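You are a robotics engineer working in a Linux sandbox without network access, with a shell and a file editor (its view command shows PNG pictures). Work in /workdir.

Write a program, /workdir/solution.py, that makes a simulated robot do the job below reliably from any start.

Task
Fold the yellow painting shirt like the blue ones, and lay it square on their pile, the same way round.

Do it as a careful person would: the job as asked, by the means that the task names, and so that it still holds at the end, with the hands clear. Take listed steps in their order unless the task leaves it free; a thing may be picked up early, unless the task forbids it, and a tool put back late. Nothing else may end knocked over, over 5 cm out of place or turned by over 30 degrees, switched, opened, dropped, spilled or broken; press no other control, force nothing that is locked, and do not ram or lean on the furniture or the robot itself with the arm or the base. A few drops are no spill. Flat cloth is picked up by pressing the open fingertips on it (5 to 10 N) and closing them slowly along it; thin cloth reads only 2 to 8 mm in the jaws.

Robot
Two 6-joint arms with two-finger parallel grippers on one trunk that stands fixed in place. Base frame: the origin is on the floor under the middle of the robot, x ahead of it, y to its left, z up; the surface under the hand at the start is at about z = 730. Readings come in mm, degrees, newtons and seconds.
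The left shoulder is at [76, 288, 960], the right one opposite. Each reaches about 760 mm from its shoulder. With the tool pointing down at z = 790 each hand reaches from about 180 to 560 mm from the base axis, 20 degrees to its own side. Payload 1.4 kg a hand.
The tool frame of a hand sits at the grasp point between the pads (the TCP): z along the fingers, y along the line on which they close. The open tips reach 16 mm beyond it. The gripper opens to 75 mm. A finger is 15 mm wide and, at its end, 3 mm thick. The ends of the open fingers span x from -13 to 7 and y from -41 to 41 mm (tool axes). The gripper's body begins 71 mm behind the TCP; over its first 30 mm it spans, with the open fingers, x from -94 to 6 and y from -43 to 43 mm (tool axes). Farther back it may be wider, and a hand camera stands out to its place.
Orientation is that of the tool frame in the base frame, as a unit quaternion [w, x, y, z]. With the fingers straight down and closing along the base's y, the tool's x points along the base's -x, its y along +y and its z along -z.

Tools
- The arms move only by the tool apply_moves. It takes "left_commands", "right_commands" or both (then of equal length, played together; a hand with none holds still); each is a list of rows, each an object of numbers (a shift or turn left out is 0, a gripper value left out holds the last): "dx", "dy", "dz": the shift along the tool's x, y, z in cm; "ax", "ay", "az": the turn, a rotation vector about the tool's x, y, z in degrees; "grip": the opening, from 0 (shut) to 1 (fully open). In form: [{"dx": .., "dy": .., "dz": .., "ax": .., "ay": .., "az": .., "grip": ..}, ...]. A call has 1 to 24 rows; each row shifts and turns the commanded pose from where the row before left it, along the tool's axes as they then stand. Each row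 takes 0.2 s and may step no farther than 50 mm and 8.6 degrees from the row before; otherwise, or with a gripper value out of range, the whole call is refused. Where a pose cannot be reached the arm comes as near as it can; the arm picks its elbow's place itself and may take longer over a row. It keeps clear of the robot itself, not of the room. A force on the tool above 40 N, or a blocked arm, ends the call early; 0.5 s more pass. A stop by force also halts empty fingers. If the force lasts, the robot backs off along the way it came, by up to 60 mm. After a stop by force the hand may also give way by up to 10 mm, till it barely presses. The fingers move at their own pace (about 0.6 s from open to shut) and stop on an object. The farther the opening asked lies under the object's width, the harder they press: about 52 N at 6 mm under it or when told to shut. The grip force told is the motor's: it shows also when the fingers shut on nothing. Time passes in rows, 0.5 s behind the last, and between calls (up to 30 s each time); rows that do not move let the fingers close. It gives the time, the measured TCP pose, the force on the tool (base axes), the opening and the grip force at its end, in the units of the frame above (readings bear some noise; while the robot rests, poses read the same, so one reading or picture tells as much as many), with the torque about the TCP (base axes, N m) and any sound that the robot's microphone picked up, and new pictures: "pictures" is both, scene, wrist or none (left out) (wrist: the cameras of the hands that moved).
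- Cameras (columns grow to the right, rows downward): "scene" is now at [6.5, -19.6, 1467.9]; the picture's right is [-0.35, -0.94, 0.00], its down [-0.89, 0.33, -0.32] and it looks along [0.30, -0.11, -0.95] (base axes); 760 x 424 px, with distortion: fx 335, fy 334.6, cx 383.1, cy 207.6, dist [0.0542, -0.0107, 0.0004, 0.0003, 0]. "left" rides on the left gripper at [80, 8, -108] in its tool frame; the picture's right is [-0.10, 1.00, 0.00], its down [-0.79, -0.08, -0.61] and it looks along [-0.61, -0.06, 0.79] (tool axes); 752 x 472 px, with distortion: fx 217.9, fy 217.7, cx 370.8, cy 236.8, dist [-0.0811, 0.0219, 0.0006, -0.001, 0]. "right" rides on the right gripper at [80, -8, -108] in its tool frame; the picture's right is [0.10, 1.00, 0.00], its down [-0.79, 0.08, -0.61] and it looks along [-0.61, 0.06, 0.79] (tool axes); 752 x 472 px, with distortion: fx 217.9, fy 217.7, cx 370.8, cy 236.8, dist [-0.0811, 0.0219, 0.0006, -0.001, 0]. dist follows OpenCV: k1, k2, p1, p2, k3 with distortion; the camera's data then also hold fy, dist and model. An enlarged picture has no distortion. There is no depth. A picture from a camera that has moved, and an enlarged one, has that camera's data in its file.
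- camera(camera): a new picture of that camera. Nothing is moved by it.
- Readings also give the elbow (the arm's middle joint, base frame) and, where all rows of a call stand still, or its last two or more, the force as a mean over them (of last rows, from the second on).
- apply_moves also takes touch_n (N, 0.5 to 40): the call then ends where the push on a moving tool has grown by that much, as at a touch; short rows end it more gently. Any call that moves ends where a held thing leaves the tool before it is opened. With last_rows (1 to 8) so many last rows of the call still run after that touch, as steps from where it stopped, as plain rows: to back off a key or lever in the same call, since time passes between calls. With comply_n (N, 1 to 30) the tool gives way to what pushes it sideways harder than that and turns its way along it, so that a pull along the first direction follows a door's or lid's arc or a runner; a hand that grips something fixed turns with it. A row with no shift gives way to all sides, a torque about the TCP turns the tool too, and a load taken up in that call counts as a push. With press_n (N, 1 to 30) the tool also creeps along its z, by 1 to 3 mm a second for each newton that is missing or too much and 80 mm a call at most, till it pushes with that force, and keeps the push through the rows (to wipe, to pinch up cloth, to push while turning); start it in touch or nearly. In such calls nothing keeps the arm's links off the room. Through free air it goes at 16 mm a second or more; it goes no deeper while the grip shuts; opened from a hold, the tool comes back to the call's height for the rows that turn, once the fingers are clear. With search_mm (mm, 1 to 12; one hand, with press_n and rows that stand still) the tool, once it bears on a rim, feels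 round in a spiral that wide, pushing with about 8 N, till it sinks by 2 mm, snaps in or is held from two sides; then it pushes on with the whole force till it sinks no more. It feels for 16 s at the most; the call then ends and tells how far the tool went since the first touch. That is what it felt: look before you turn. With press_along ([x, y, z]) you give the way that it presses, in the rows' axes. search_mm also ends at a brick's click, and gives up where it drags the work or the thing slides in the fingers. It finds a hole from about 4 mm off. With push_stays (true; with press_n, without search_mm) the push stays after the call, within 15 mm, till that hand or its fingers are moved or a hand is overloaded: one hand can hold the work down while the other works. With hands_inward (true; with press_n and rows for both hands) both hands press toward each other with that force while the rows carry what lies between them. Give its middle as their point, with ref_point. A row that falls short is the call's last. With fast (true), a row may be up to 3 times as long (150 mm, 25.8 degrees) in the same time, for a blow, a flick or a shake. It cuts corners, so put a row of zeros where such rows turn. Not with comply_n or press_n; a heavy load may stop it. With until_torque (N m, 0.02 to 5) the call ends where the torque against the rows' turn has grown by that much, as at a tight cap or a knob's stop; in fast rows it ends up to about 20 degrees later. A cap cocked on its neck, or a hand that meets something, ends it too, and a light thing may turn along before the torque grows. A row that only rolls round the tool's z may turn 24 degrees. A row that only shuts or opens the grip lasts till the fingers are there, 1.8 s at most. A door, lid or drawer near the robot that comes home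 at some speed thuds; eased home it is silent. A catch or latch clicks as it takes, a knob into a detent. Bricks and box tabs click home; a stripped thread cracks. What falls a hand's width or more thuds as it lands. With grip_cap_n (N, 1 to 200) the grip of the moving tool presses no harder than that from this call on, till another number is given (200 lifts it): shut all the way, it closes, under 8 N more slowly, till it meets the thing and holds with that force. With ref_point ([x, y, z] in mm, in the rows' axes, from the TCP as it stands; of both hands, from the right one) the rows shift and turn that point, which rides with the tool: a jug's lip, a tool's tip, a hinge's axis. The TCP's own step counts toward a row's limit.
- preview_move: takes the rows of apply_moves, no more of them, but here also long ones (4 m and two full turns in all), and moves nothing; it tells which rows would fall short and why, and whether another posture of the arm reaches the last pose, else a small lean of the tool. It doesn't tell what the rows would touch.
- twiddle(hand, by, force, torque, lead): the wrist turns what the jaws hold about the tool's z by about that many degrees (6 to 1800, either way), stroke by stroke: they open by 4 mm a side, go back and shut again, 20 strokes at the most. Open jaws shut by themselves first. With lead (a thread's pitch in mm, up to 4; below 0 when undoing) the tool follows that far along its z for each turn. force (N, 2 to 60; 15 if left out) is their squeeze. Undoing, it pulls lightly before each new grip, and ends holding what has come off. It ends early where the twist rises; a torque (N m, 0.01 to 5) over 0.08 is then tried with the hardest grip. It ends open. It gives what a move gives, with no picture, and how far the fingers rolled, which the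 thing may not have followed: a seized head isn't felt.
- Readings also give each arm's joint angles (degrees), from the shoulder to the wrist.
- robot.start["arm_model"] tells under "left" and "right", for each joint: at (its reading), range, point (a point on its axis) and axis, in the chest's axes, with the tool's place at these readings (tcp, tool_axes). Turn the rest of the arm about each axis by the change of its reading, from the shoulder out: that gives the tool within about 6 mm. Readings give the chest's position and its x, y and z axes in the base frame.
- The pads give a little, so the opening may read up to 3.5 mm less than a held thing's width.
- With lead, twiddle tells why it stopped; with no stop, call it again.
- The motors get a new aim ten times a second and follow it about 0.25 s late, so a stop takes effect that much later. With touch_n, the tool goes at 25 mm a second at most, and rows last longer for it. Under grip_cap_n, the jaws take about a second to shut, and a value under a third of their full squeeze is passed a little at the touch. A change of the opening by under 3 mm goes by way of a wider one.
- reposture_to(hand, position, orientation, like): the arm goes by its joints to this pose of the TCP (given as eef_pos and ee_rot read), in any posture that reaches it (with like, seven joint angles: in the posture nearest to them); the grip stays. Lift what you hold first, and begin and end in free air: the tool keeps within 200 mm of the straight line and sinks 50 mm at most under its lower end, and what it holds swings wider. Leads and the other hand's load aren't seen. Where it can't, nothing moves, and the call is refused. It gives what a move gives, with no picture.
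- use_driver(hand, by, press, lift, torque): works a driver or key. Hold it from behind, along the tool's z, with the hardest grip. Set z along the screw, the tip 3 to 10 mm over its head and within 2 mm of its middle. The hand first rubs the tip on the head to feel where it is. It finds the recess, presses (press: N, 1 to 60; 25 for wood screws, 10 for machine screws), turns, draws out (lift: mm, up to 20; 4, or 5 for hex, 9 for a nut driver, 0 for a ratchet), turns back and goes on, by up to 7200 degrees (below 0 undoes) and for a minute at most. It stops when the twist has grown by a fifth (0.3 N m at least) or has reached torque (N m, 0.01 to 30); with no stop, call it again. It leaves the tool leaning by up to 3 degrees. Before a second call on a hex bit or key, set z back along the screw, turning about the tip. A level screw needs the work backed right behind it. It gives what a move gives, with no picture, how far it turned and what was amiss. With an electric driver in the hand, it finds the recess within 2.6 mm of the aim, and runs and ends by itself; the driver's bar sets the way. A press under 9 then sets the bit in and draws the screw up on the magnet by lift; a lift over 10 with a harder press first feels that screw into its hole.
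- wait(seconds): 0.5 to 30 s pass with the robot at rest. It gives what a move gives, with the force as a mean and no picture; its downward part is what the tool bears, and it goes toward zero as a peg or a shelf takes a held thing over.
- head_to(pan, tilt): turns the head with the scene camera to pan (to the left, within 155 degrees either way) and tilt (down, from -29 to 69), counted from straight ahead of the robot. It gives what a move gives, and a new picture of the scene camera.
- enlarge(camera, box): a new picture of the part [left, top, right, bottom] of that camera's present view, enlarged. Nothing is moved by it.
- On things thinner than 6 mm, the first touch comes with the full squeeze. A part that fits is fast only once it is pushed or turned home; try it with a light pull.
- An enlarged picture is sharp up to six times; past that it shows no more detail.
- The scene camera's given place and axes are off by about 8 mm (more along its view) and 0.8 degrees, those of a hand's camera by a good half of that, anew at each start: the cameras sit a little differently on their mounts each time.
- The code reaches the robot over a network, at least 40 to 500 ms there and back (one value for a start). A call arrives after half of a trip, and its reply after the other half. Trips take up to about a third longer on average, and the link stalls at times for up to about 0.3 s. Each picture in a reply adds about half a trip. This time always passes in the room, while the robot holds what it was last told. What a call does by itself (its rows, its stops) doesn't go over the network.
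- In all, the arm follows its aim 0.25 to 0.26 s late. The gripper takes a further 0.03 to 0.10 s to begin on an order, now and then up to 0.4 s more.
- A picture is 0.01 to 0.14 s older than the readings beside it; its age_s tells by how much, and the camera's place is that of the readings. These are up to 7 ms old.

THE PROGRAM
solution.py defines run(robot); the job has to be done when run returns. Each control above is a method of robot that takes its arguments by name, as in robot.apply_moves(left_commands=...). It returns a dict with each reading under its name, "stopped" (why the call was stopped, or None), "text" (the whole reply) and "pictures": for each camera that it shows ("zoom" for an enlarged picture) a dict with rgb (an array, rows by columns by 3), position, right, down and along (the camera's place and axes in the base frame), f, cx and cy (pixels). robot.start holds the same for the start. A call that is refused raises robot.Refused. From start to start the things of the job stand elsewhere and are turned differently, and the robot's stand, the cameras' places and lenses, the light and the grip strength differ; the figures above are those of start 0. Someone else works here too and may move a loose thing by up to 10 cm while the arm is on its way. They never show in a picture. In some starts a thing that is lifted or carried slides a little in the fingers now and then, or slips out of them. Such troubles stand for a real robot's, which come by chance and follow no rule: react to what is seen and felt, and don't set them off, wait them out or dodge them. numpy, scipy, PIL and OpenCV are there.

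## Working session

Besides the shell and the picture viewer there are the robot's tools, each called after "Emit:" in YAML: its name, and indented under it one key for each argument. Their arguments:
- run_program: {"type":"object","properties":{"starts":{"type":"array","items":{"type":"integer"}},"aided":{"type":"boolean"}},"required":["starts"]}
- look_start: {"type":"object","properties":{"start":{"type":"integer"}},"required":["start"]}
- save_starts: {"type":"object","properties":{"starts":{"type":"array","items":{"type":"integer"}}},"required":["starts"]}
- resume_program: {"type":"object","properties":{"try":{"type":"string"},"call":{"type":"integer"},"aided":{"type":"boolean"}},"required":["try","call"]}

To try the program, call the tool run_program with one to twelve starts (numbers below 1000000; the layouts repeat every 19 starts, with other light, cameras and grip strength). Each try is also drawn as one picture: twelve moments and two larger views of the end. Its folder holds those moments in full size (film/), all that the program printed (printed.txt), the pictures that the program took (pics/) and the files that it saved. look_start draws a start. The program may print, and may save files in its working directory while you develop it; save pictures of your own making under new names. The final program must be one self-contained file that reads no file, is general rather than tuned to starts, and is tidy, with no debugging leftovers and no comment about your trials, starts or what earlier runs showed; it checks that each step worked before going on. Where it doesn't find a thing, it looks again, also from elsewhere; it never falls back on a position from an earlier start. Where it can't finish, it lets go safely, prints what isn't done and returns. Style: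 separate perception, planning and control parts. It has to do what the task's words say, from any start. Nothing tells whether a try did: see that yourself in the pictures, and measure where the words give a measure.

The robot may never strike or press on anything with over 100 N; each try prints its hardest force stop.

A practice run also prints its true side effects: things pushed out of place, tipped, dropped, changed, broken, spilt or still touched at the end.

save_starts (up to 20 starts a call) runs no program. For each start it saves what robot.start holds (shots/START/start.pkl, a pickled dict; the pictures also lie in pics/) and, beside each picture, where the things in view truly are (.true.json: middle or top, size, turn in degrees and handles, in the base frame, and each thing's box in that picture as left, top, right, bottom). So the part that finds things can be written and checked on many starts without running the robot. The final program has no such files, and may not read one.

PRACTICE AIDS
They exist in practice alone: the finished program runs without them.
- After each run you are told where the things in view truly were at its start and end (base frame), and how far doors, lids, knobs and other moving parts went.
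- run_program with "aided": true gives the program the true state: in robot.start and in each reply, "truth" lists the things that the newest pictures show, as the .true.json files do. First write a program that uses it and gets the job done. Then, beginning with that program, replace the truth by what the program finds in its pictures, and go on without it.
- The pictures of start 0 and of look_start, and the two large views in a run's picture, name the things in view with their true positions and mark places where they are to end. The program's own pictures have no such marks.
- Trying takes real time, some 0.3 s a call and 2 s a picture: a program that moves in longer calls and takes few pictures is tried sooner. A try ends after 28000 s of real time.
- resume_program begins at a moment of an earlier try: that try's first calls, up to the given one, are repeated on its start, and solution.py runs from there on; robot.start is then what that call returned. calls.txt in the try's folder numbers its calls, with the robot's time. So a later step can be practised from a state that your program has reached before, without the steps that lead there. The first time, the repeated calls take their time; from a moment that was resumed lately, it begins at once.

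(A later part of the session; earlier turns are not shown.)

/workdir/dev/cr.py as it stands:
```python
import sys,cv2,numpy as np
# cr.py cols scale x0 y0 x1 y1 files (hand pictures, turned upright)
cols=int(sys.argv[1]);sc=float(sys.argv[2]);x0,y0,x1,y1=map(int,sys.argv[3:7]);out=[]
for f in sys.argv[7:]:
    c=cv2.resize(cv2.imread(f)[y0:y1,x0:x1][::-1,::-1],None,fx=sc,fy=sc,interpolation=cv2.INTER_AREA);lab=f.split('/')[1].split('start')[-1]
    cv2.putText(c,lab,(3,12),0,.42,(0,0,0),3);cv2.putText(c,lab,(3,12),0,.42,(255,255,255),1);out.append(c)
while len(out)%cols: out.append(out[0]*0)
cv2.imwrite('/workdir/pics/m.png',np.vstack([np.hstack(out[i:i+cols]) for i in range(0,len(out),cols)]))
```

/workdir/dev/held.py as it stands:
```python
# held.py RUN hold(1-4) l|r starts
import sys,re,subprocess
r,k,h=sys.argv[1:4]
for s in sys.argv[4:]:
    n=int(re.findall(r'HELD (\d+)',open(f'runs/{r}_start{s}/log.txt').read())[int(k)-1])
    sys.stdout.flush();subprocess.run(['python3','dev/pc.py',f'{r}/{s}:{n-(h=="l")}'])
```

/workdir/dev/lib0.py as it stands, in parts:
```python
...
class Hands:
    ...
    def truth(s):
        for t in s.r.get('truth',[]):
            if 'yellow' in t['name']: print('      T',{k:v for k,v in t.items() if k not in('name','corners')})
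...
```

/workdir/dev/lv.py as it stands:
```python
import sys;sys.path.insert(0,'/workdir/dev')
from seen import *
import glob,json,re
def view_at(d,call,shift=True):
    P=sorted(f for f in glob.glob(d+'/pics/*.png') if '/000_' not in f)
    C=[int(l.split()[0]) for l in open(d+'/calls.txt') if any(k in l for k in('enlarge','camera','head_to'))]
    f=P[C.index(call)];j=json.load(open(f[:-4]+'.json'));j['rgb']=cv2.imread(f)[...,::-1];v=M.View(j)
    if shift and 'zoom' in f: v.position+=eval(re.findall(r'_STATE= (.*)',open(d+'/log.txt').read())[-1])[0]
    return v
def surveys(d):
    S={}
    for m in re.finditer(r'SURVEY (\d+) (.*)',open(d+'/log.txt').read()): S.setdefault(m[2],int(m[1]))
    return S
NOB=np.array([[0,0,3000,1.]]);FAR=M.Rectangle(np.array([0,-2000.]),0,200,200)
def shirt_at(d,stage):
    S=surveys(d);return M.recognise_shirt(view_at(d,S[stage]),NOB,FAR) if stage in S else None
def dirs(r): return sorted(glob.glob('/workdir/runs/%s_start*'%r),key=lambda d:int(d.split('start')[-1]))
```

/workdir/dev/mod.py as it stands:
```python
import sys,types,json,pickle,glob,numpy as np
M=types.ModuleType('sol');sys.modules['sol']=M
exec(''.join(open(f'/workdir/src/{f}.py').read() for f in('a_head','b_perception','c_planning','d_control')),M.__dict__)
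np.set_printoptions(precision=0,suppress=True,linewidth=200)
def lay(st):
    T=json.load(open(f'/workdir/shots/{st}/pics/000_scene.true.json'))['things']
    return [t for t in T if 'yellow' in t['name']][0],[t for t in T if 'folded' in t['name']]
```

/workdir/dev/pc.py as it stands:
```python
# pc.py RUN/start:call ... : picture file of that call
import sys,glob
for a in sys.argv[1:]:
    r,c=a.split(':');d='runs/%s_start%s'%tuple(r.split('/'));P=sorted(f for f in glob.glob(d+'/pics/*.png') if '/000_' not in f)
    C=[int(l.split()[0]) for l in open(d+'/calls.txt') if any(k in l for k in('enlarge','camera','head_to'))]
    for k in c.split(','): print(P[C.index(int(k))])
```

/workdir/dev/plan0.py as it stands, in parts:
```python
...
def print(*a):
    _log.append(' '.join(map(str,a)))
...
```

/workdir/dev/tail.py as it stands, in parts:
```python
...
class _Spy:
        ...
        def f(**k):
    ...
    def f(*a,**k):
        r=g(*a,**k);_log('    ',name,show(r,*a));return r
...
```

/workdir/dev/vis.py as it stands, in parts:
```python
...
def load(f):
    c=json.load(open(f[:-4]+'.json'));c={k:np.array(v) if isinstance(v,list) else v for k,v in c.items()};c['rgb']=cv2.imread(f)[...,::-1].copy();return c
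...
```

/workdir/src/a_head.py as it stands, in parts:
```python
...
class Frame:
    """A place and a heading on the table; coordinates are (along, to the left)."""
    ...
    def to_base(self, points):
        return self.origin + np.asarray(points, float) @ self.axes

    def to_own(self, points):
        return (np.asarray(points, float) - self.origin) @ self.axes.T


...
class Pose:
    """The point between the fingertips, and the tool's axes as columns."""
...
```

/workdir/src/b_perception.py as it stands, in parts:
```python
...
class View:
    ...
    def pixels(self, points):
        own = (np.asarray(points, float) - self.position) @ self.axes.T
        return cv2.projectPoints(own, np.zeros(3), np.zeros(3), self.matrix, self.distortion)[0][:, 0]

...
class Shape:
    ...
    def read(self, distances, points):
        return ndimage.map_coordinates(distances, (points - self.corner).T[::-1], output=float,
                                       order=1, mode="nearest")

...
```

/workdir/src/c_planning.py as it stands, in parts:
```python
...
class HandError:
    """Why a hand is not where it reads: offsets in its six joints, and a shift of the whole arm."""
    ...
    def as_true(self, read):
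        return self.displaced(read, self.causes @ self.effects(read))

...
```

View /workdir/pics/m.png

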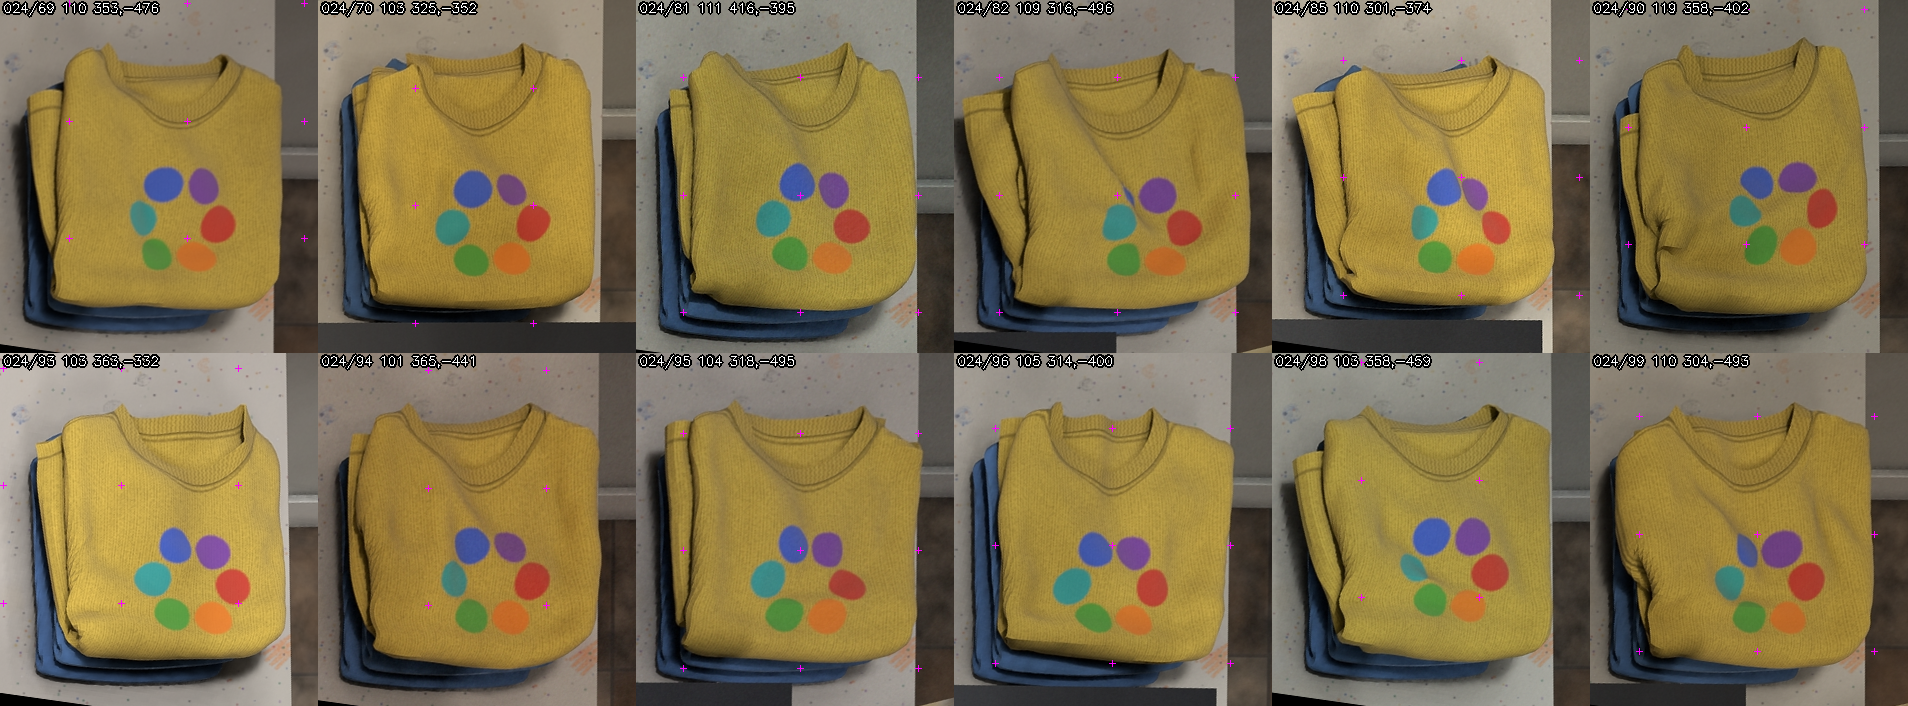

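View /workdir/pics/m2.png

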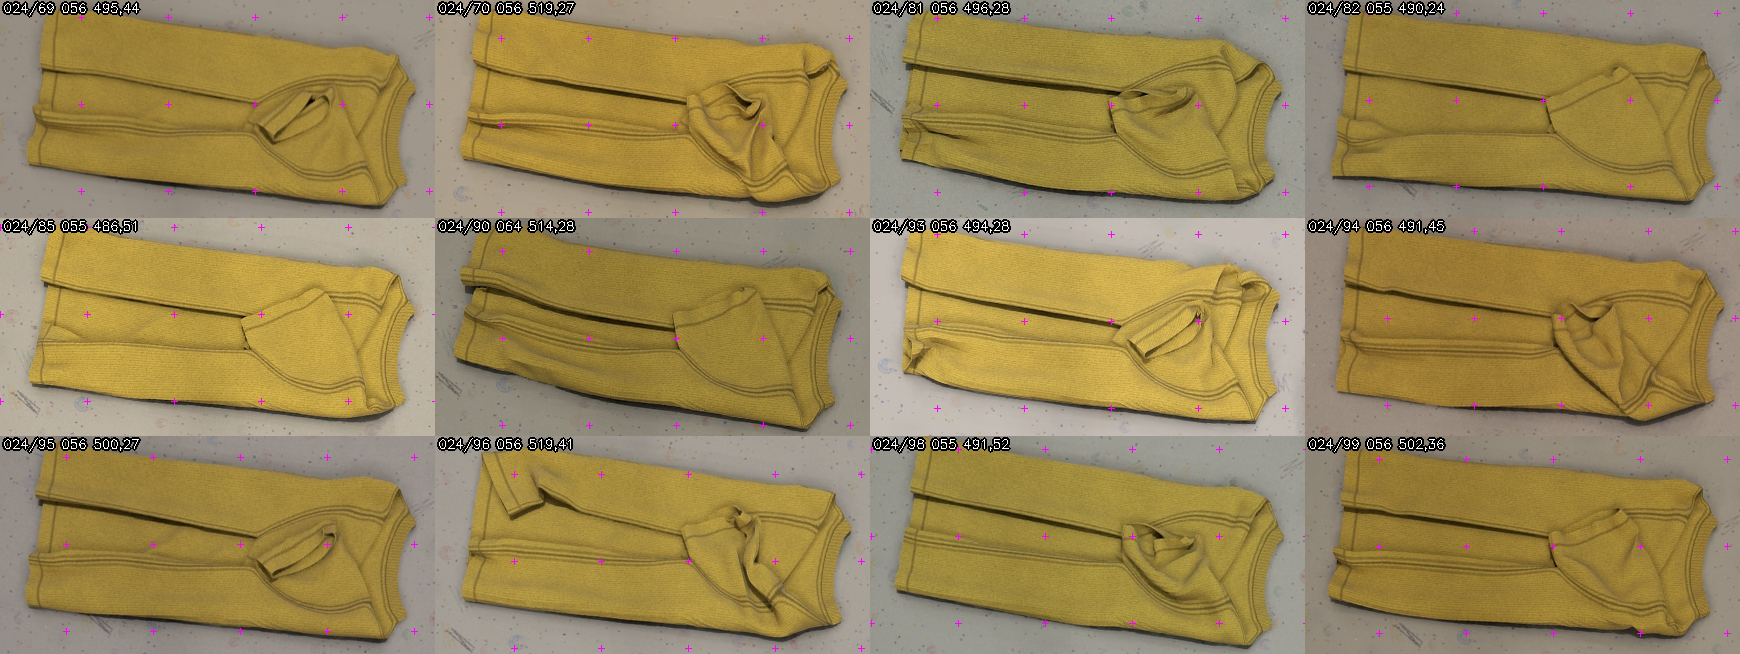

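View /workdir/pics/m1.png

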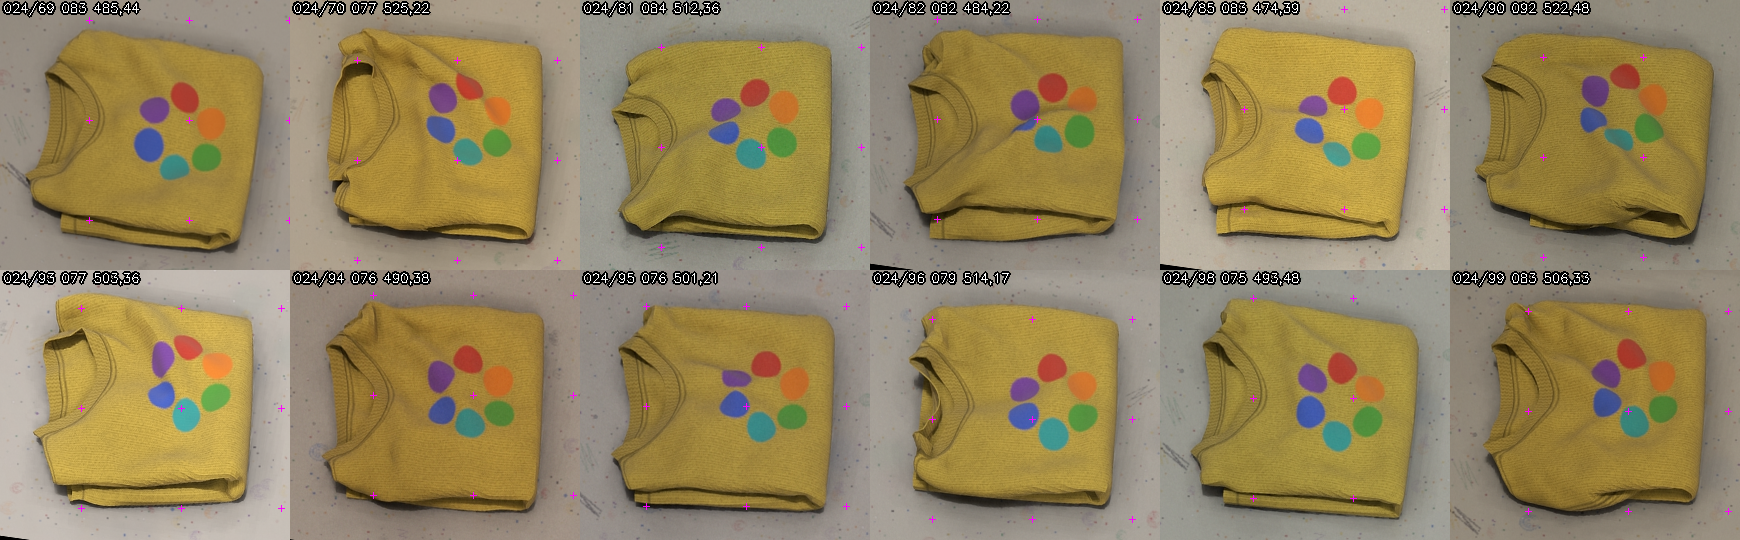

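```bash
cd /workdir && cat > dev/sz.py <<'E'
import pickle,json,glob,numpy as np,sys,re
np.set_printoptions(precision=0,suppress=True,linewidth=200)
for d in sorted(glob.glob('runs/%s_*'%sys.argv[1])):
    T={t[0]:t for t in pickle.load(open(d+'/truth.pkl','rb'))};S={m[2]:int(m[1]) for m in re.finditer(r'SURVEY (\d+) (.*)',open(d+'/log.txt').read())}
    print(d.split('start')[-1],*[(k[:6],T[n][1].get('size')) for k,n in S.items() if n in T and k!='open'])
print(T[n][1])
E
python3 dev/sz.py 024; ls runs/024_start82 runs/024_start82/film; cat runs/024_start82/log.txt | cut -c1-170 | sed -n 60,175p
```

```text
69 ('folded', None) ('a stri', None) ('folded', None) ('on the', None)
70 ('folded', None) ('a stri', None) ('folded', None) ('on the', None)
81 ('folded', None) ('a stri', None) ('folded', None) ('on the', None)
82 ('folded', None) ('a stri', None) ('folded', None) ('on the', None)
85 ('folded', None) ('a stri', None) ('folded', None) ('on the', None)
90 ('folded', None) ('a stri', None) ('folded', None) ('on the', None)
93 ('folded', None) ('a stri', None) ('folded', None) ('on the', None)
94 ('folded', None) ('a stri', None) ('folded', None) ('on the', None)
95 ('folded', None) ('a stri', None) ('folded', None) ('on the', None)
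96 ('folded', None) ('a stri', None) ('folded', None) ('on the', None)
98 ('folded', None) ('a stri', None) ('folded', None) ('on the', None)
99 ('folded', None) ('a stri', None) ('folded', None) ('on the', None)
runs/024_start82:
calls.txt
film
film.png
log.txt
pics
printed.txt
seen.pkl
solution.py
truth.pkl

runs/024_start82/film:
00_0s.png
01_11s.png
02_23s.png
03_38s.png
04_54s.png
05_67s.png
06_85s.png
07_98s.png
08_115s.png
09_134s.png
10_150s.png
11_166s.png
     locate_hand [-3.9  3.4  0.3] [ 0.1 -0.   0.2] q0.99
48 94s touch/pinch | l [ 388. -154.  775.] F[-1.  0.  3.] w37.7 | r [ 522. -159.  769.] F[-11.  -3.   2.] w38.1
49 96s touch/pinch | l [ 391. -158.  758.] F[-5.  6.  7.] w37.7 | r [ 522. -160.  746.] F[-6. -2.  6.] w38.1
     miss [ 2.9 -3.3  7.9] [0.1 0.6 2.5] elbow 74.6 75.2
50 97s shut/pinch | l [ 390. -157.  758.] F[-2.  2.  7.] w37.7 | r [ 522. -161.  747.] F[6. 2. 6.] w38.1
51 98s shut/pinch | l [ 393. -152.  757.] F[-0. -0.  7.] w0.0 | r [ 519. -157.  746.] F[-3. -0.  7.] w3.0
52 100s shut/pinch | l [ 392. -153.  761.] F[ 0. -1. -1.] w0.0 | r [ 518. -159.  752.] F[10.  4. -2.] w3.0
53 101s pinch/take | l [ 391. -154.  762.] F[ 2. -2. -2.] w38.1
54 102s touch/pinch | l [ 390. -154.  777.] F[-1.  0.  2.] w42.9
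55 103s touch/pinch | l [ 390. -156.  758.] F[-3.  4.  5.] w42.9
     miss [ 1.8 -1.2  8.2] elbow 74.6
56 104s shut/pinch | l [ 390. -155.  757.] F[-0.  2.  7.] w42.9
57 106s shut/pinch | l [ 392. -150.  757.] F[-1.  4.  7.] w4.4
58 108s shut/pinch | l [ 392. -153.  763.] F[-0. -1.  0.] w2.2
59 115s carry/fold_across | l [411. 127. 778.] F[-5.  1.  4.] w2.2 | r [545.  93. 760.] F[-11.  -8.   2.] w3.0
HELD 61
62 117s let_go/fold_across | l [407. 173. 773.] F[ 2. -0. -2.] w28.1 | r [574. 138. 756.] F[-11. -10.   4.] w27.8
63 120s let_go/fold_across | l [384. 206. 856.] F[ 1. -1. -3.] w28.1 | r [571. 137. 849.] F[-10.  -8.  -1.] w27.8
64 126s travel/park | l [258. 360. 981.] F[ 0.  0. -1.] w28.1 | r [ 158. -520.  981.] F[-2.  7. -4.] w27.8
     fit_rectangle Y [494.6  31.4] h89.4 208x199
     recognise_shirt ('folded', 41040)
_STATE= [[2.2, 12.9, 8.8], [[[-0.11, 0.22, 0.23, 1.64, 1.19, 1.7, 16.04, 0.02, -0.63], [-4.0, 2.6, 5.6]], [[-0.8, -0.23, -0.12, -3.9, 0.94, 0.82, -9.9, -1.88, 0.2], [6.5,
SURVEY 66 folded
     fit_rectangle B [ 305.3 -486. ] h0.4 214x179
69 134s travel/take | l [390. -56. 827.] F[ 1. -2.  2.] w46.2 | r [554. -65. 816.] F[9. 3. 1.] w45.9
     locate_hand [-3.3  4.9 -0.6] [ 0.1  0.3 -0.8] q0.99
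     locate_hand [-3.8 -0.9 -0.8] [-0.1 -0.1  1. ] q0.90
72 136s touch/pinch | l [392. -57. 780.] F[-1.  0.  1.] w46.2 | r [556. -62. 770.] F[ 7.  2. -1.] w45.9
73 138s touch/pinch | l [394. -59. 759.] F[-1.  0.  6.] w46.2 | r [557. -62. 749.] F[2. 2. 5.] w45.9
     miss [ 2.1 -1.7  4.9] [1.1 0.8 6.4] elbow 104.1 58.2
74 139s shut/pinch | l [394. -58. 759.] F[-2.  1.  6.] w46.2 | r [557. -62. 749.] F[7. 3. 4.] w45.9
75 140s shut/pinch | l [397. -55. 758.] F[ 2. -1.  5.] w6.3 | r [554. -58. 749.] F[-0. -1.  6.] w5.9
76 142s shut/pinch | l [398. -56. 765.] F[ 4. -4. -3.] w6.3 | r [552. -59. 754.] F[12.  6. -2.] w5.2
77 150s carry/stack | l [ 277. -388.  855.] F[  5. -11.  -3.] w4.4 | r [ 360. -507.  833.] F[ 3. -5. -2.] w4.8
78 151s carry/stack | l [ 236. -404.  832.] F[ 2. -8. -1.] w4.4 | r [ 247. -539.  810.] F[1. 1. 2.] w4.8
79 152s settle/stack | l [ 236. -404.  827.] F[ 2. -7. -1.] w4.4 | r [ 244. -541.  810.] F[1. 8. 1.] w4.8
     fit_trailing [-4  0  3] n85 (array([ 324.4, -491.9]), np.float64(0.4), 208, 199)
81 154s carry/square_up | l [ 224. -402.  820.] F[-0.  3.  0.] w4.4 | r [ 227. -535.  800.] F[ 2. -1. -1.] w4.8
82 155s settle/square_up | l [ 222. -403.  820.] F[ 1. -0. -0.] w4.4 | r [ 225. -538.  803.] F[1. 8. 1.] w4.8
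HELD 84
85 157s let_go/stack | l [ 212. -399.  816.] F[-1.  4.  2.] w28.5 | r [ 215. -549.  804.] F[2. 3. 1.] w27.8
86 159s let_go/stack | l [ 215. -358.  886.] F[ 2. -8. -1.] w28.5 | r [ 187. -538.  894.] F[ 2.  6. -3.] w27.8
87 166s travel/park | l [260. 357. 984.] F[-5. -3. -4.] w28.5 | r [ 162. -521.  981.] F[ 4. -4.  2.] w27.8
     fit_rectangle Y [ 312.4 -485. ] h3.9 200x222
     recognise_shirt ('on the pile', 42321)
_STATE= [[2.2, 12.9, 8.8], [[[-0.11, 0.22, 0.23, 1.64, 1.19, 1.7, 16.04, 0.02, -0.63], [-4.0, 2.6, 5.6]], [[-0.8, -0.23, -0.12, -3.9, 0.94, 0.82, -9.9, -1.88, 0.2], [6.5,
SURVEY 89 on the pileTraceback (most recent call last):
  File "/workdir/dev/sz.py", line 6, in <module>
    print(T[n][1])
            ^
NameError: name 'n' is not defined. Did you mean: 'np'?
```

```bash
cd /workdir && python3 -c "
import pickle
T=pickle.load(open('runs/024_start82/truth.pkl','rb'));print(T[-1])"; cat shots/0/pics/*scene*.true.json | head -c 2500; python3 dev/cr.py 4 1 140 0 620 380 $(python3 dev/held.py 024 3 l 69 70 81 82 85 90 93 94 95 96 98 99)
```

```text
(89, {'name': 'yellow painting shirt', 'centre': [301.0, -480.0, 785.0], 'corners': [[215.0, -574.0, 780.0], [401.0, -563.0, 788.0], [386.0, -362.0, 768.0], [209.0, -397.0, 788.0]], 'top_z': 812.0, 'own_corners': [[389.0, -406.0, 780.0], [397.0, -481.0, 779.0], [343.0, -443.0, 794.0], [289.0, -407.0, 784.0]], 'lies_open': 0.28, 'neck': [406.0, -480.0, 783.0]}, [([308.0, -483.0], -89.0)])
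{"time_s": 0.0, "things": [{"name": "yellow painting shirt", "centre": [406.0, -83.0, 732.0], "corners": [[182.0, -260.0, 732.0], [532.0, -330.0, 733.0], [509.0, 174.0, 733.0], [167.0, 73.0, 732.0]], "top_z": 739.0, "own_corners": [[167.0, 73.0, 732.0], [182.0, -260.0, 732.0], [532.0, -330.0, 733.0], [509.0, 174.0, 733.0]], "lies_open": 1.0, "neck": [609.0, -74.0, 732.0], "box": [243, 73, 453, 248]}, {"name": "folded painting shirt", "centre": [308.0, -483.0, 761.0], "size": [189.0, 229.0, 21.0], "yaw": -89.0, "tilt": 0, "foot_top_z": [751.0, 772.0], "box": [472, 82, 553, 171]}, {"name": "folded painting shirt", "centre": [306.0, -480.0, 740.0], "size": [189.0, 229.0, 21.0], "yaw": -91.0, "tilt": 0, "foot_top_z": [728.0, 752.0], "box": [469, 109, 530, 177]}]}
```

View /workdir/pics/m.png

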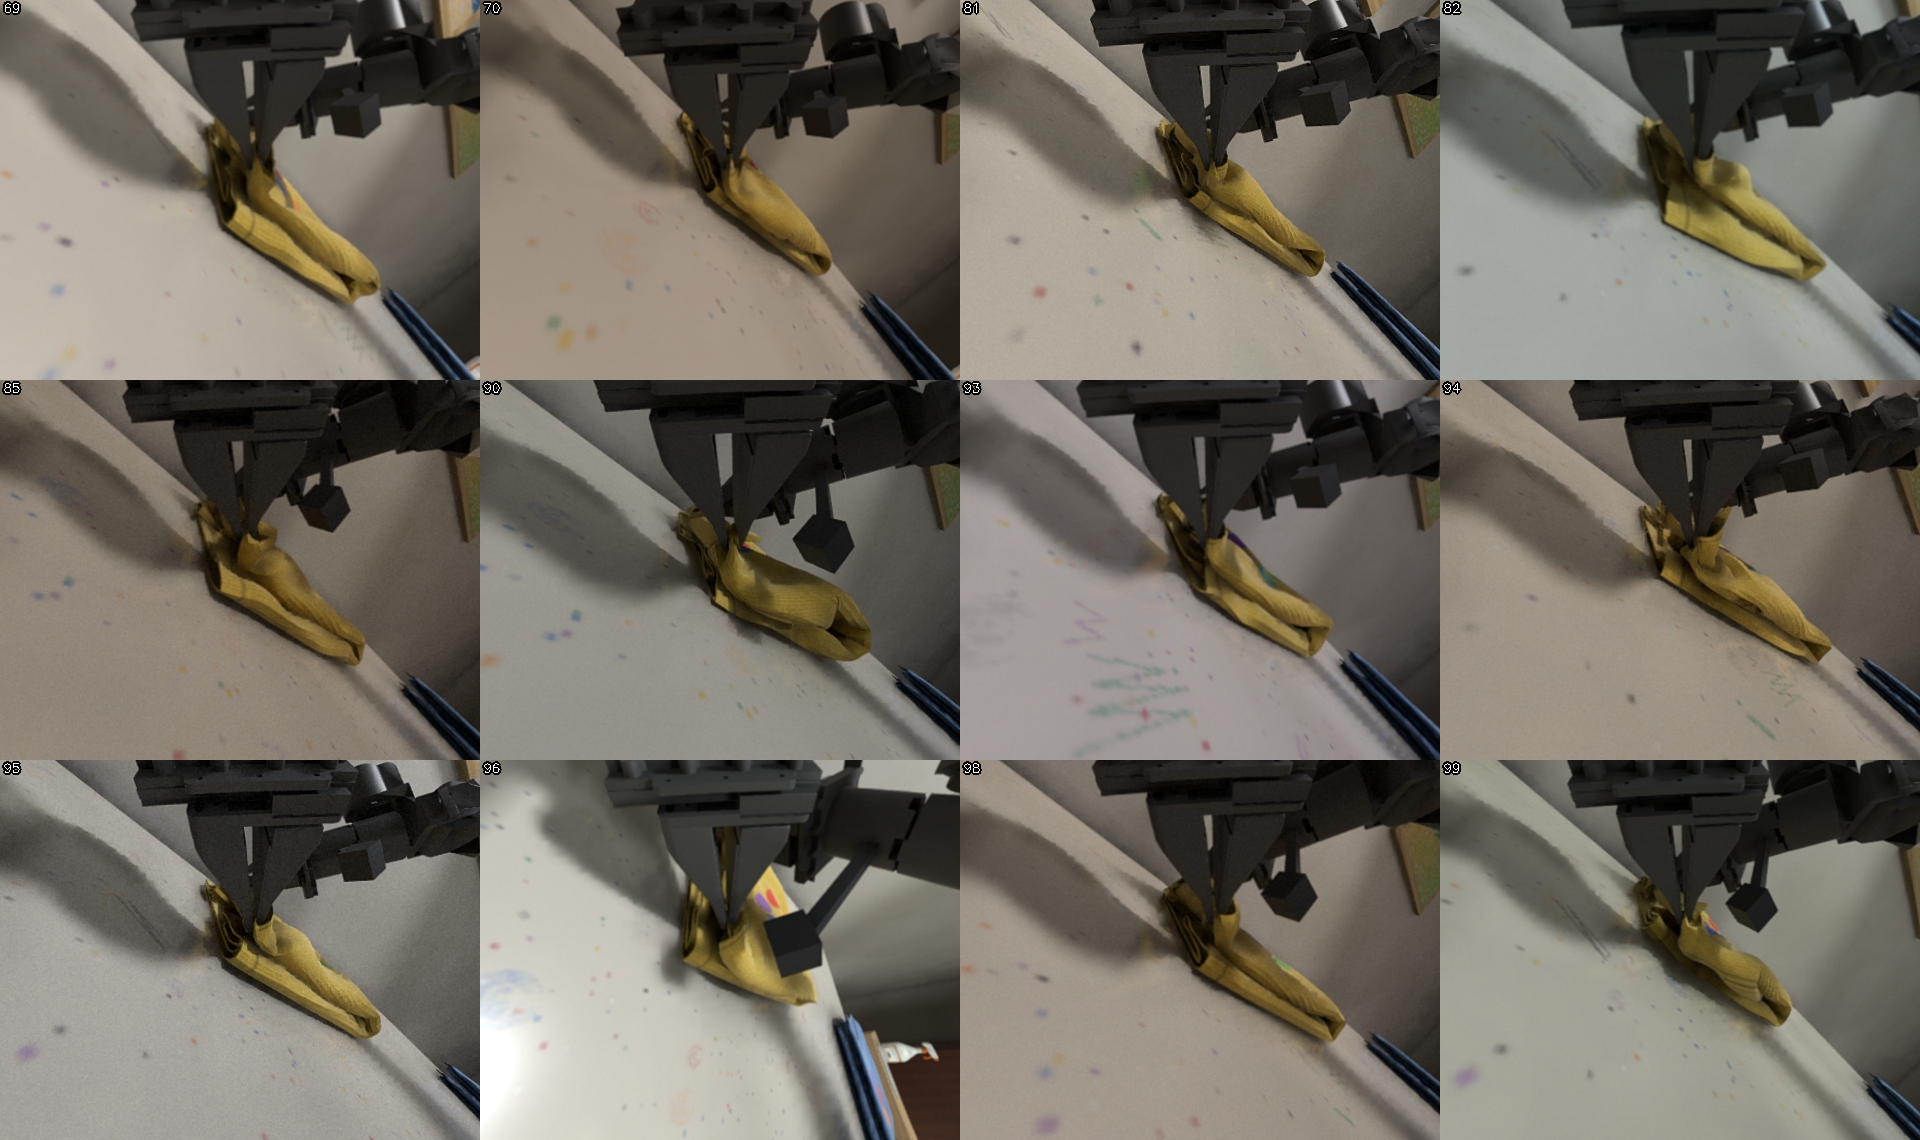

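```bash
cd /workdir && cat dev/seen.py | head -30; cat dev/vis.py; cat $(ls runs/024_start82/pics/*left.json | tail -1); head -30 runs/024_start82/calls.txt | cut -c1-150; cat dev/dryall.sh; cat dev/w.py
```

```text
import sys;sys.path.insert(0,'/workdir/dev')
from mod import M
import numpy as np,pickle,cv2
from scipy.spatial.transform import Rotation as R
np.set_printoptions(precision=1,suppress=True,linewidth=200)
def seen(d):
    for s in pickle.load(open(d+'/seen.pkl','rb')):
        v=M.View.__new__(M.View);v.__dict__.update(s['view']);v.rgb=cv2.imdecode(v.rgb,1);s['view']=v;s['guess']=M.Pose(*s['guess']);s['read']=M.Pose(*s['read']);s['shape']=M.Shape(*s['shape']);yield s
import numpy as np,cv2,json
def load(f):
    c=json.load(open(f[:-4]+'.json'));c={k:np.array(v) if isinstance(v,list) else v for k,v in c.items()};c['rgb']=cv2.imread(f)[...,::-1].copy();return c
def project(c,P):
    d=np.asarray(P,float)-c['position'];z=d@c['along'];x=d@c['right']/z;y=d@c['down']/z
    if 'dist' in c:
        k1,k2,p1,p2,k3=c['dist'];r=x*x+y*y;g=1+k1*r+k2*r*r+k3*r**3
        x,y=x*g+2*p1*x*y+p2*(r+2*x*x),y*g+p1*(r+2*y*y)+2*p2*x*y
    return np.stack([c['cx']+c['f']*x,c['cy']+c.get('fy',c['f'])*y],-1)
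def ray(c,uv):
    K=np.array([[c['f'],0,c['cx']],[0,c.get('fy',c['f']),c['cy']],[0,0,1]])
    p=cv2.undistortPointsIter(np.array(uv,float).reshape(-1,1,2),K,c.get('dist',np.zeros(5)),None,None,(3,50,1e-8)).reshape(-1,2)
    return p[:,:1]*c['right']+p[:,1:]*c['down']+c['along']
def hit(c,uv,z):
    d=ray(c,uv);return c['position']+d*((z-c['position'][2])/d[:,2:])
def ortho(c,z=733,x=(120,800),y=(-650,450),s=1.):
    X,Y=np.meshgrid(np.arange(x[1],x[0],-s),np.arange(y[1],y[0],-s),indexing='ij')
    uv=project(c,np.stack([X,Y,X*0+z],-1)).astype(np.float32)
    im=cv2.remap(c['rgb'],uv[...,0],uv[...,1],cv2.INTER_LINEAR)[...,::-1].copy()
    for gx in range(100,900,100):
        for gy in range(-700,600,100):
            cv2.drawMarker(im,(int((y[1]-gy)/s),int((x[1]-gx)/s)),(255,0,255),0,6)
    return im
{"position": [262.1, -278.9, 786.9], "right": [0.9117, -0.2011, 0.3581], "down": [-0.2729, 0.3551, 0.8941], "along": [-0.307, -0.9129, 0.2688], "f": 217.9, "cx": 370.8, "cy": 236.8, "fy": 217.7, "dist": [-0.0811, 0.0219, 0.0006, -0.001, 0], "model": "radial", "age_s": 0.022}1 4.0 s apply_moves
2 5.2 s head_to
3 5.5 s enlarge
4 5.8 s enlarge
5 6.1 s enlarge
6 10.9 s apply_moves
7 11.1 s camera
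8 11.7 s camera
9 16.4 s apply_moves
10 16.6 s enlarge
11 16.9 s enlarge
12 23.1 s apply_moves
13 23.3 s camera
14 23.7 s camera
15 25.5 s apply_moves
16 27.1 s apply_moves
17 28.2 s apply_moves
18 29.7 s apply_moves
19 30.9 s apply_moves
20 37.9 s apply_moves
21 44.2 s apply_moves
22 44.4 s camera
23 44.6 s camera
24 46.0 s apply_moves
25 48.4 s apply_moves
26 53.7 s apply_moves
27 53.9 s enlarge
28 54.1 s enlarge
29 61.4 s apply_moves
30 61.5 s camera
cd /workdir; export OMP_NUM_THREADS=1
python3 dev/dry2.py ${1:-0 1 2 3 4 5 6 7 8 9} > /tmp/a.txt 2>&1 & python3 dev/dry2.py ${2:-10 11 12 13 14 15 16 17 18} > /tmp/b.txt 2>&1; wait; cat /tmp/a.txt /tmp/b.txt | awk '{k=$1" "$2" "$3} k!=p{print} {p=k}'
import sys,glob,re
for d in sorted(glob.glob(f'runs/{sys.argv[1]}_start*')):
    o=d.split('start')[-1]+': ';t=0;last=''
    for l in open(d+'/log.txt'):
        if ' touch/' in l: t+=1
        if ' shut/' in l: last=' '.join(h+w for h,w in re.findall(r'\| (.) .*? w([\d.]+)',l))
        elif last and '>' not in l: o+='t%d %s, '%(t,last);last='';t=0
        if 'fit_rectangle Y' in l: o+='|| '+' '.join(l.split()[-2:])+' '
        if 'one side' in l: o+='|| '
        if l.startswith('      >') and 'so far' not in l: o+='['+re.sub(r'stopped in row \d+ |; the comm.*|, approached.*','',l[8:].strip())[:40]+'] '
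        if 'TROUBLE' in l: o+=l.strip()[:50]+' '
    print(o)
```

```bash
cd /workdir && cat > dev/hv.py <<'E'
from lv import *
def hand_view(d,call,hand):
    v=view_at(d,call);s=1 if hand=='left' else -1
    C=np.array([[-.1*s,1,0],[-.79,-.08*s,-.61],[-.61,-.06*s,.79]]);u,_,w=np.linalg.svd(C);C=u@w
    axes=v.axes.T@C;tcp=v.position-axes@[80,8*s,-108];read=M.Pose(tcp+axes@M.TIP_IN_TOOL,axes)
    st=eval(re.findall(r'_STATE= (.*)',open(d+'/log.txt').read())[-1])[1][s<0];e=M.HandError(hand);e.causes,e.camera=map(np.array,st)
    v.position=v.position+axes@e.camera;g=e.as_true(read);t=g.axes@axes.T
    v.position,v.axes=g.tip+t@(v.position-read.tip),v.axes@t.T
    return v,g
def held(d,k,hand): return int(re.findall(r'HELD (\d+)',open(d+'/log.txt').read())[k-1])-(hand=='left')
def ortho(v,frame,z,al,ac,s=1.):
    A,B=np.meshgrid(np.arange(*al,s),np.arange(ac[1],ac[0],-s));P=frame.to_base(np.c_[A.ravel(),B.ravel()]);P=np.c_[P,np.full(len(P),z)]
    uv=v.pixels(P).astype(np.float32);uv[(P-v.position)@v.axes[2]<.35*np.linalg.norm(P-v.position,axis=1)]=-9;uv=uv.reshape(*A.shape,2)
    return cv2.remap(v.rgb,uv[...,0],uv[...,1],cv2.INTER_LINEAR)[...,::-1].copy()
def sheet(out,cols):
    while len(out)%cols: out.append(out[0]*0)
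    cv2.imwrite('/workdir/pics/m.png',np.vstack([np.hstack(out[i:i+cols]) for i in range(0,len(out),cols)]))
E
cat > dev/t1.py <<'E'
from hv import *
out=[]
for d in dirs(sys.argv[1]):
    h=shirt_at(d,M.HALF_FOLDED);s=shirt_at(d,M.STRIP);v,g=hand_view(d,held(d,2,'left'),'left');al,ac=(-50,150),(-140,130);k=.65
    im=ortho(v,h.frame,735,al,ac,k);px=lambda p:((h.frame.to_own(p)-(al[0],ac[1]))*(1,-1)/k).astype(np.int32)
    cv2.polylines(im,[px(s.shape.outline)],1,(0,0,255));cv2.polylines(im,[px(h.shape.outline)],1,(255,0,0));cv2.circle(im,tuple(px(g.tip[:2]).tolist()),3,(0,255,0));cv2.circle(im,tuple(px(v.position[:2]).tolist()),3,(255,255,0))
    cv2.putText(im,d[-2:],(3,12),0,.5,(0,0,0));out.append(im);print(d,h.frame.to_own(v.position[:2]),v.position[2]-732,h.frame.to_own(g.tip[:2]),g.tip[2]-732)
sheet(out,6)
E
python3 dev/t1.py 024
```

```text
/workdir/runs/024_start69 [-63.4 -29.9] 130.83828384149194 [ 18.3 -73.5] 14.799534018625991
/workdir/runs/024_start70 [-66.  -23.5] 138.7425188907073 [ 22.4 -75.1] 15.558899013670612
/workdir/runs/024_start81 [-65.6 -30.3] 134.2286533637133 [ 17.7 -73.8] 14.970498342294718
/workdir/runs/024_start82 [-62.2 -32.8] 125.58257907945051 [ 17.  -74.4] 14.41421965094844
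/workdir/runs/024_start85 [-70.1 -26.5] 133.51730611859114 [ 16.6 -73.5] 15.516361527964364
/workdir/runs/024_start90 [-57.4 -31.1] 128.13098560855337 [ 21.  -72.9] 15.676249209133175
/workdir/runs/024_start93 [-62.9 -35.3] 133.29474922223187 [ 20.5 -72.9] 16.49781976347367
/workdir/runs/024_start94 [-59.7 -30.3] 131.18101484738906 [ 22.3 -75.2] 15.564196848022334
/workdir/runs/024_start95 [-62.3 -29.5] 135.39374797404287 [ 19.6 -74.4] 16.06832892742409
/workdir/runs/024_start96 [-60.  -31.2] 136.13192644088076 [ 23.3 -73.3] 14.433787929161781
/workdir/runs/024_start98 [-63.4 -27.9] 130.47459079024793 [ 21.7 -72.8] 14.904516586736577
/workdir/runs/024_start99 [-71.3 -34.3] 137.1514221182448 [ 23.7 -74.7] 9.424062831559922
```

View /workdir/pics/m.png

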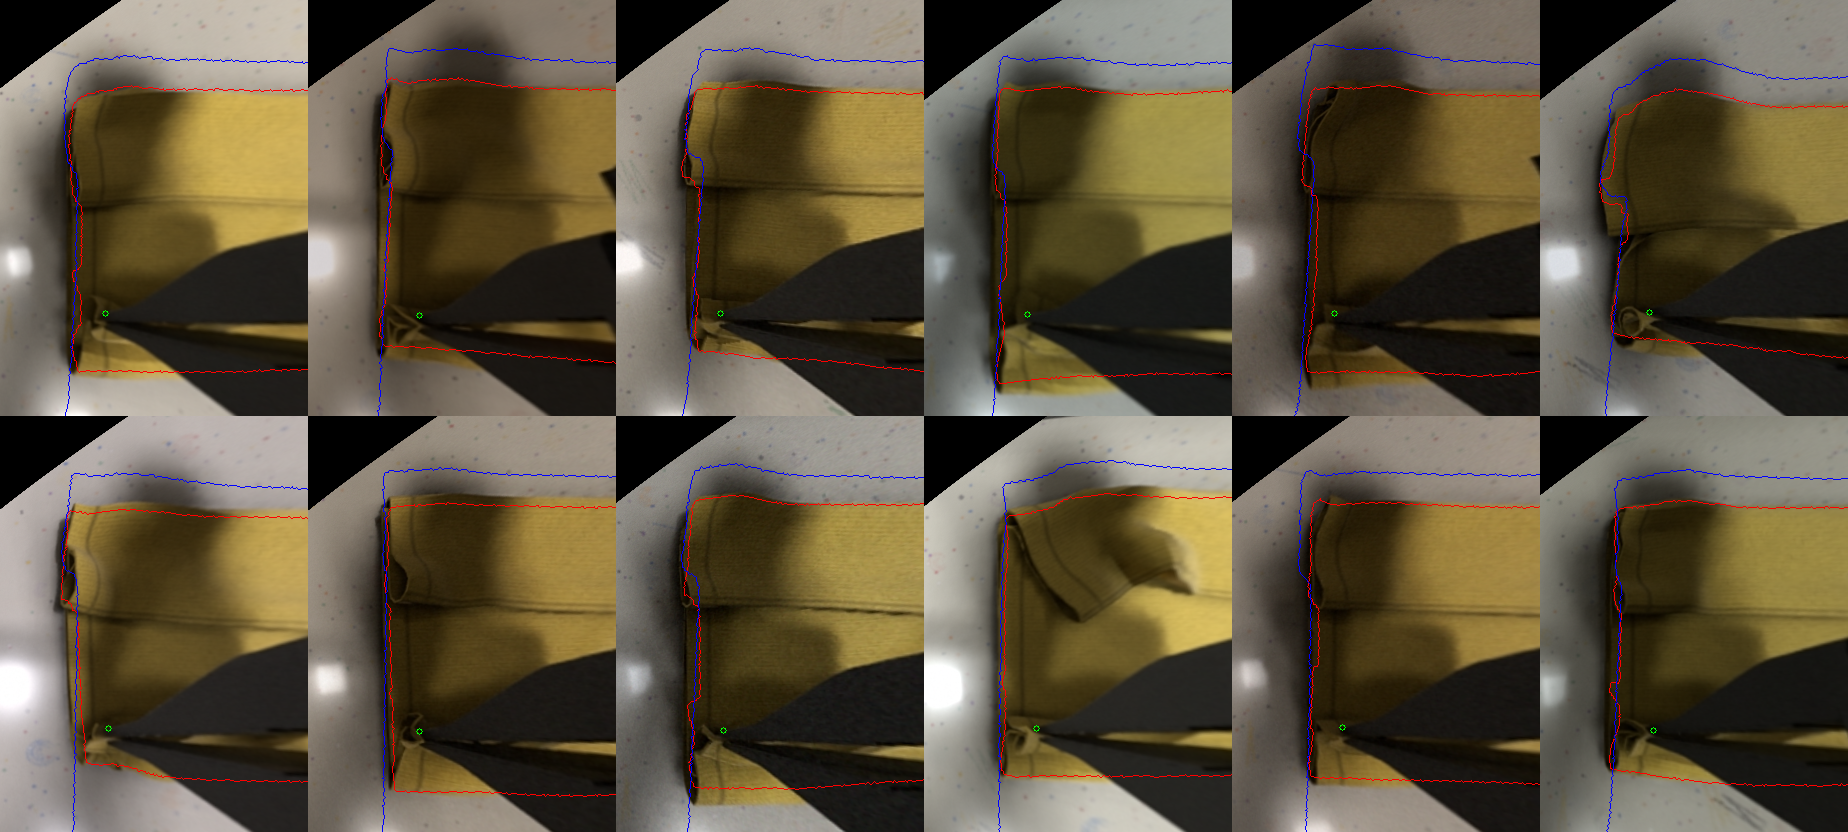

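```bash
cd /workdir && cat > dev/t2.py <<'E'
from hv import *
np.set_printoptions(precision=0,suppress=True,linewidth=200);A=[]
for r in sys.argv[1:]:
  for d in dirs(r):
    S=surveys(d);T={t[0]:t[1] for t in pickle.load(open(d+'/truth.pkl','rb'))}
    if M.PACKET not in S: continue
    s=shirt_at(d,M.STRIP);strip=s.frame;hem=M.Frame(strip.to_base((-strip.length/2,0)),strip.heading);dr=max(0,hem.origin[1]-110);end=M.Frame(hem.to_base((dr,0)),hem.heading)
    a,b=T[S[M.STRIP]],T[S[M.PACKET]];o=lambda f,p:f.to_own(np.array(p)[...,:2])
    ca=o(hem,a['corners']);ca=ca[ca[:,0]<200];ca=ca[ca[:,1].argsort()]
    cb=o(end,b['corners']);cb=cb[cb[:,0]>100];cb=cb[cb[:,1].argsort()]
    g=[end.to_own(hand_view(d,held(d,3,h),h)[1].tip[:2]) for h in M.BOTH]
    row=np.r_[(o(end,b['own_corners'][:2])-o(hem,a['own_corners'][:2])).mean(0),ca[:,1],o(hem,a['neck']),o(end,b['neck']),cb.ravel(),g[0],g[1]];A.append(row)
    print(d[-11:],'hem moved',row[:2],'hem edges',row[2:4],'neck0',row[4:6],'neck1',row[6:8],'spine',row[8:12],'hands',row[12:],'drawn %d'%dr)
print(np.mean(A,0),np.std(A,0))
E
python3 dev/t2.py 024
```

```text
024_start69 hem moved [ -6. -16.] hem edges [-93.  81.] neck0 [421.  -0.] neck1 [-34.  -9.] spine [ 176. -102.  178.   74.] hands [ -2. -63.   5.  68.] drawn 139
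024_start70 hem moved [-12.   4.] hem edges [-79.  91.] neck0 [421.  -1.] neck1 [-29.   5.] spine [181. -77. 171. 106.] hands [ -4. -59.   6.  69.] drawn 138
024_start81 hem moved [-10.   9.] hem edges [-82.  85.] neck0 [419. -11.] neck1 [-32. -17.] spine [173. -73. 164. 112.] hands [ -3. -61.   4.  64.] drawn 132
024_start82 hem moved [-6. -9.] hem edges [-101.   88.] neck0 [425. -11.] neck1 [-25.  -8.] spine [184. -90. 176.  96.] hands [ -3. -70.   6.  62.] drawn 135
024_start85 hem moved [-10. -20.] hem edges [-89.  91.] neck0 [421.  -1.] neck1 [-21.  -8.] spine [179. -87. 174.  91.] hands [ -0. -64.  -0.  69.] drawn 145
024_start90 hem moved [-7. -9.] hem edges [-57. 100.] neck0 [411.  10.] neck1 [-60.  17.] spine [159. -64. 153. 109.] hands [ -5. -55.   4.  77.] drawn 135
024_start93 hem moved [-9. -4.] hem edges [-70.  92.] neck0 [420.   7.] neck1 [-25.  21.] spine [186. -60. 172. 117.] hands [ -7. -57.   7.  74.] drawn 127
024_start94 hem moved [-12.  -2.] hem edges [-93.  95.] neck0 [418. -11.] neck1 [-29. -11.] spine [174. -91. 172.  96.] hands [  1. -61.   1.  64.] drawn 137
024_start95 hem moved [-5. -2.] hem edges [-94.  90.] neck0 [420.  -8.] neck1 [-19.  -4.] spine [190. -89. 174.  93.] hands [  0. -70.   6.  65.] drawn 134
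024_start96 hem moved [-12.   7.] hem edges [-82.  84.] neck0 [421.   5.] neck1 [ 10. -13.] spine [186. -73. 173. 104.] hands [ -1. -60.   0.  65.] drawn 149
024_start98 hem moved [ -6. -12.] hem edges [-86.  88.] neck0 [426.  -6.] neck1 [-26.   0.] spine [186. -87. 177.  89.] hands [ -1. -69.   2.  66.] drawn 141
024_start99 hem moved [-9. 13.] hem edges [-76.  91.] neck0 [414.   2.] neck1 [-28.   7.] spine [174. -68. 170. 119.] hands [  1. -60.   2.  66.] drawn 138
[ -9.  -3. -83.  90. 420.  -2. -26.  -2. 179. -80. 171. 100.  -2. -62.   4.  67.] [ 3. 10. 12.  5.  4.  7. 15. 11.  8. 12.  7. 12.  2.  5.  2.  4.]
```

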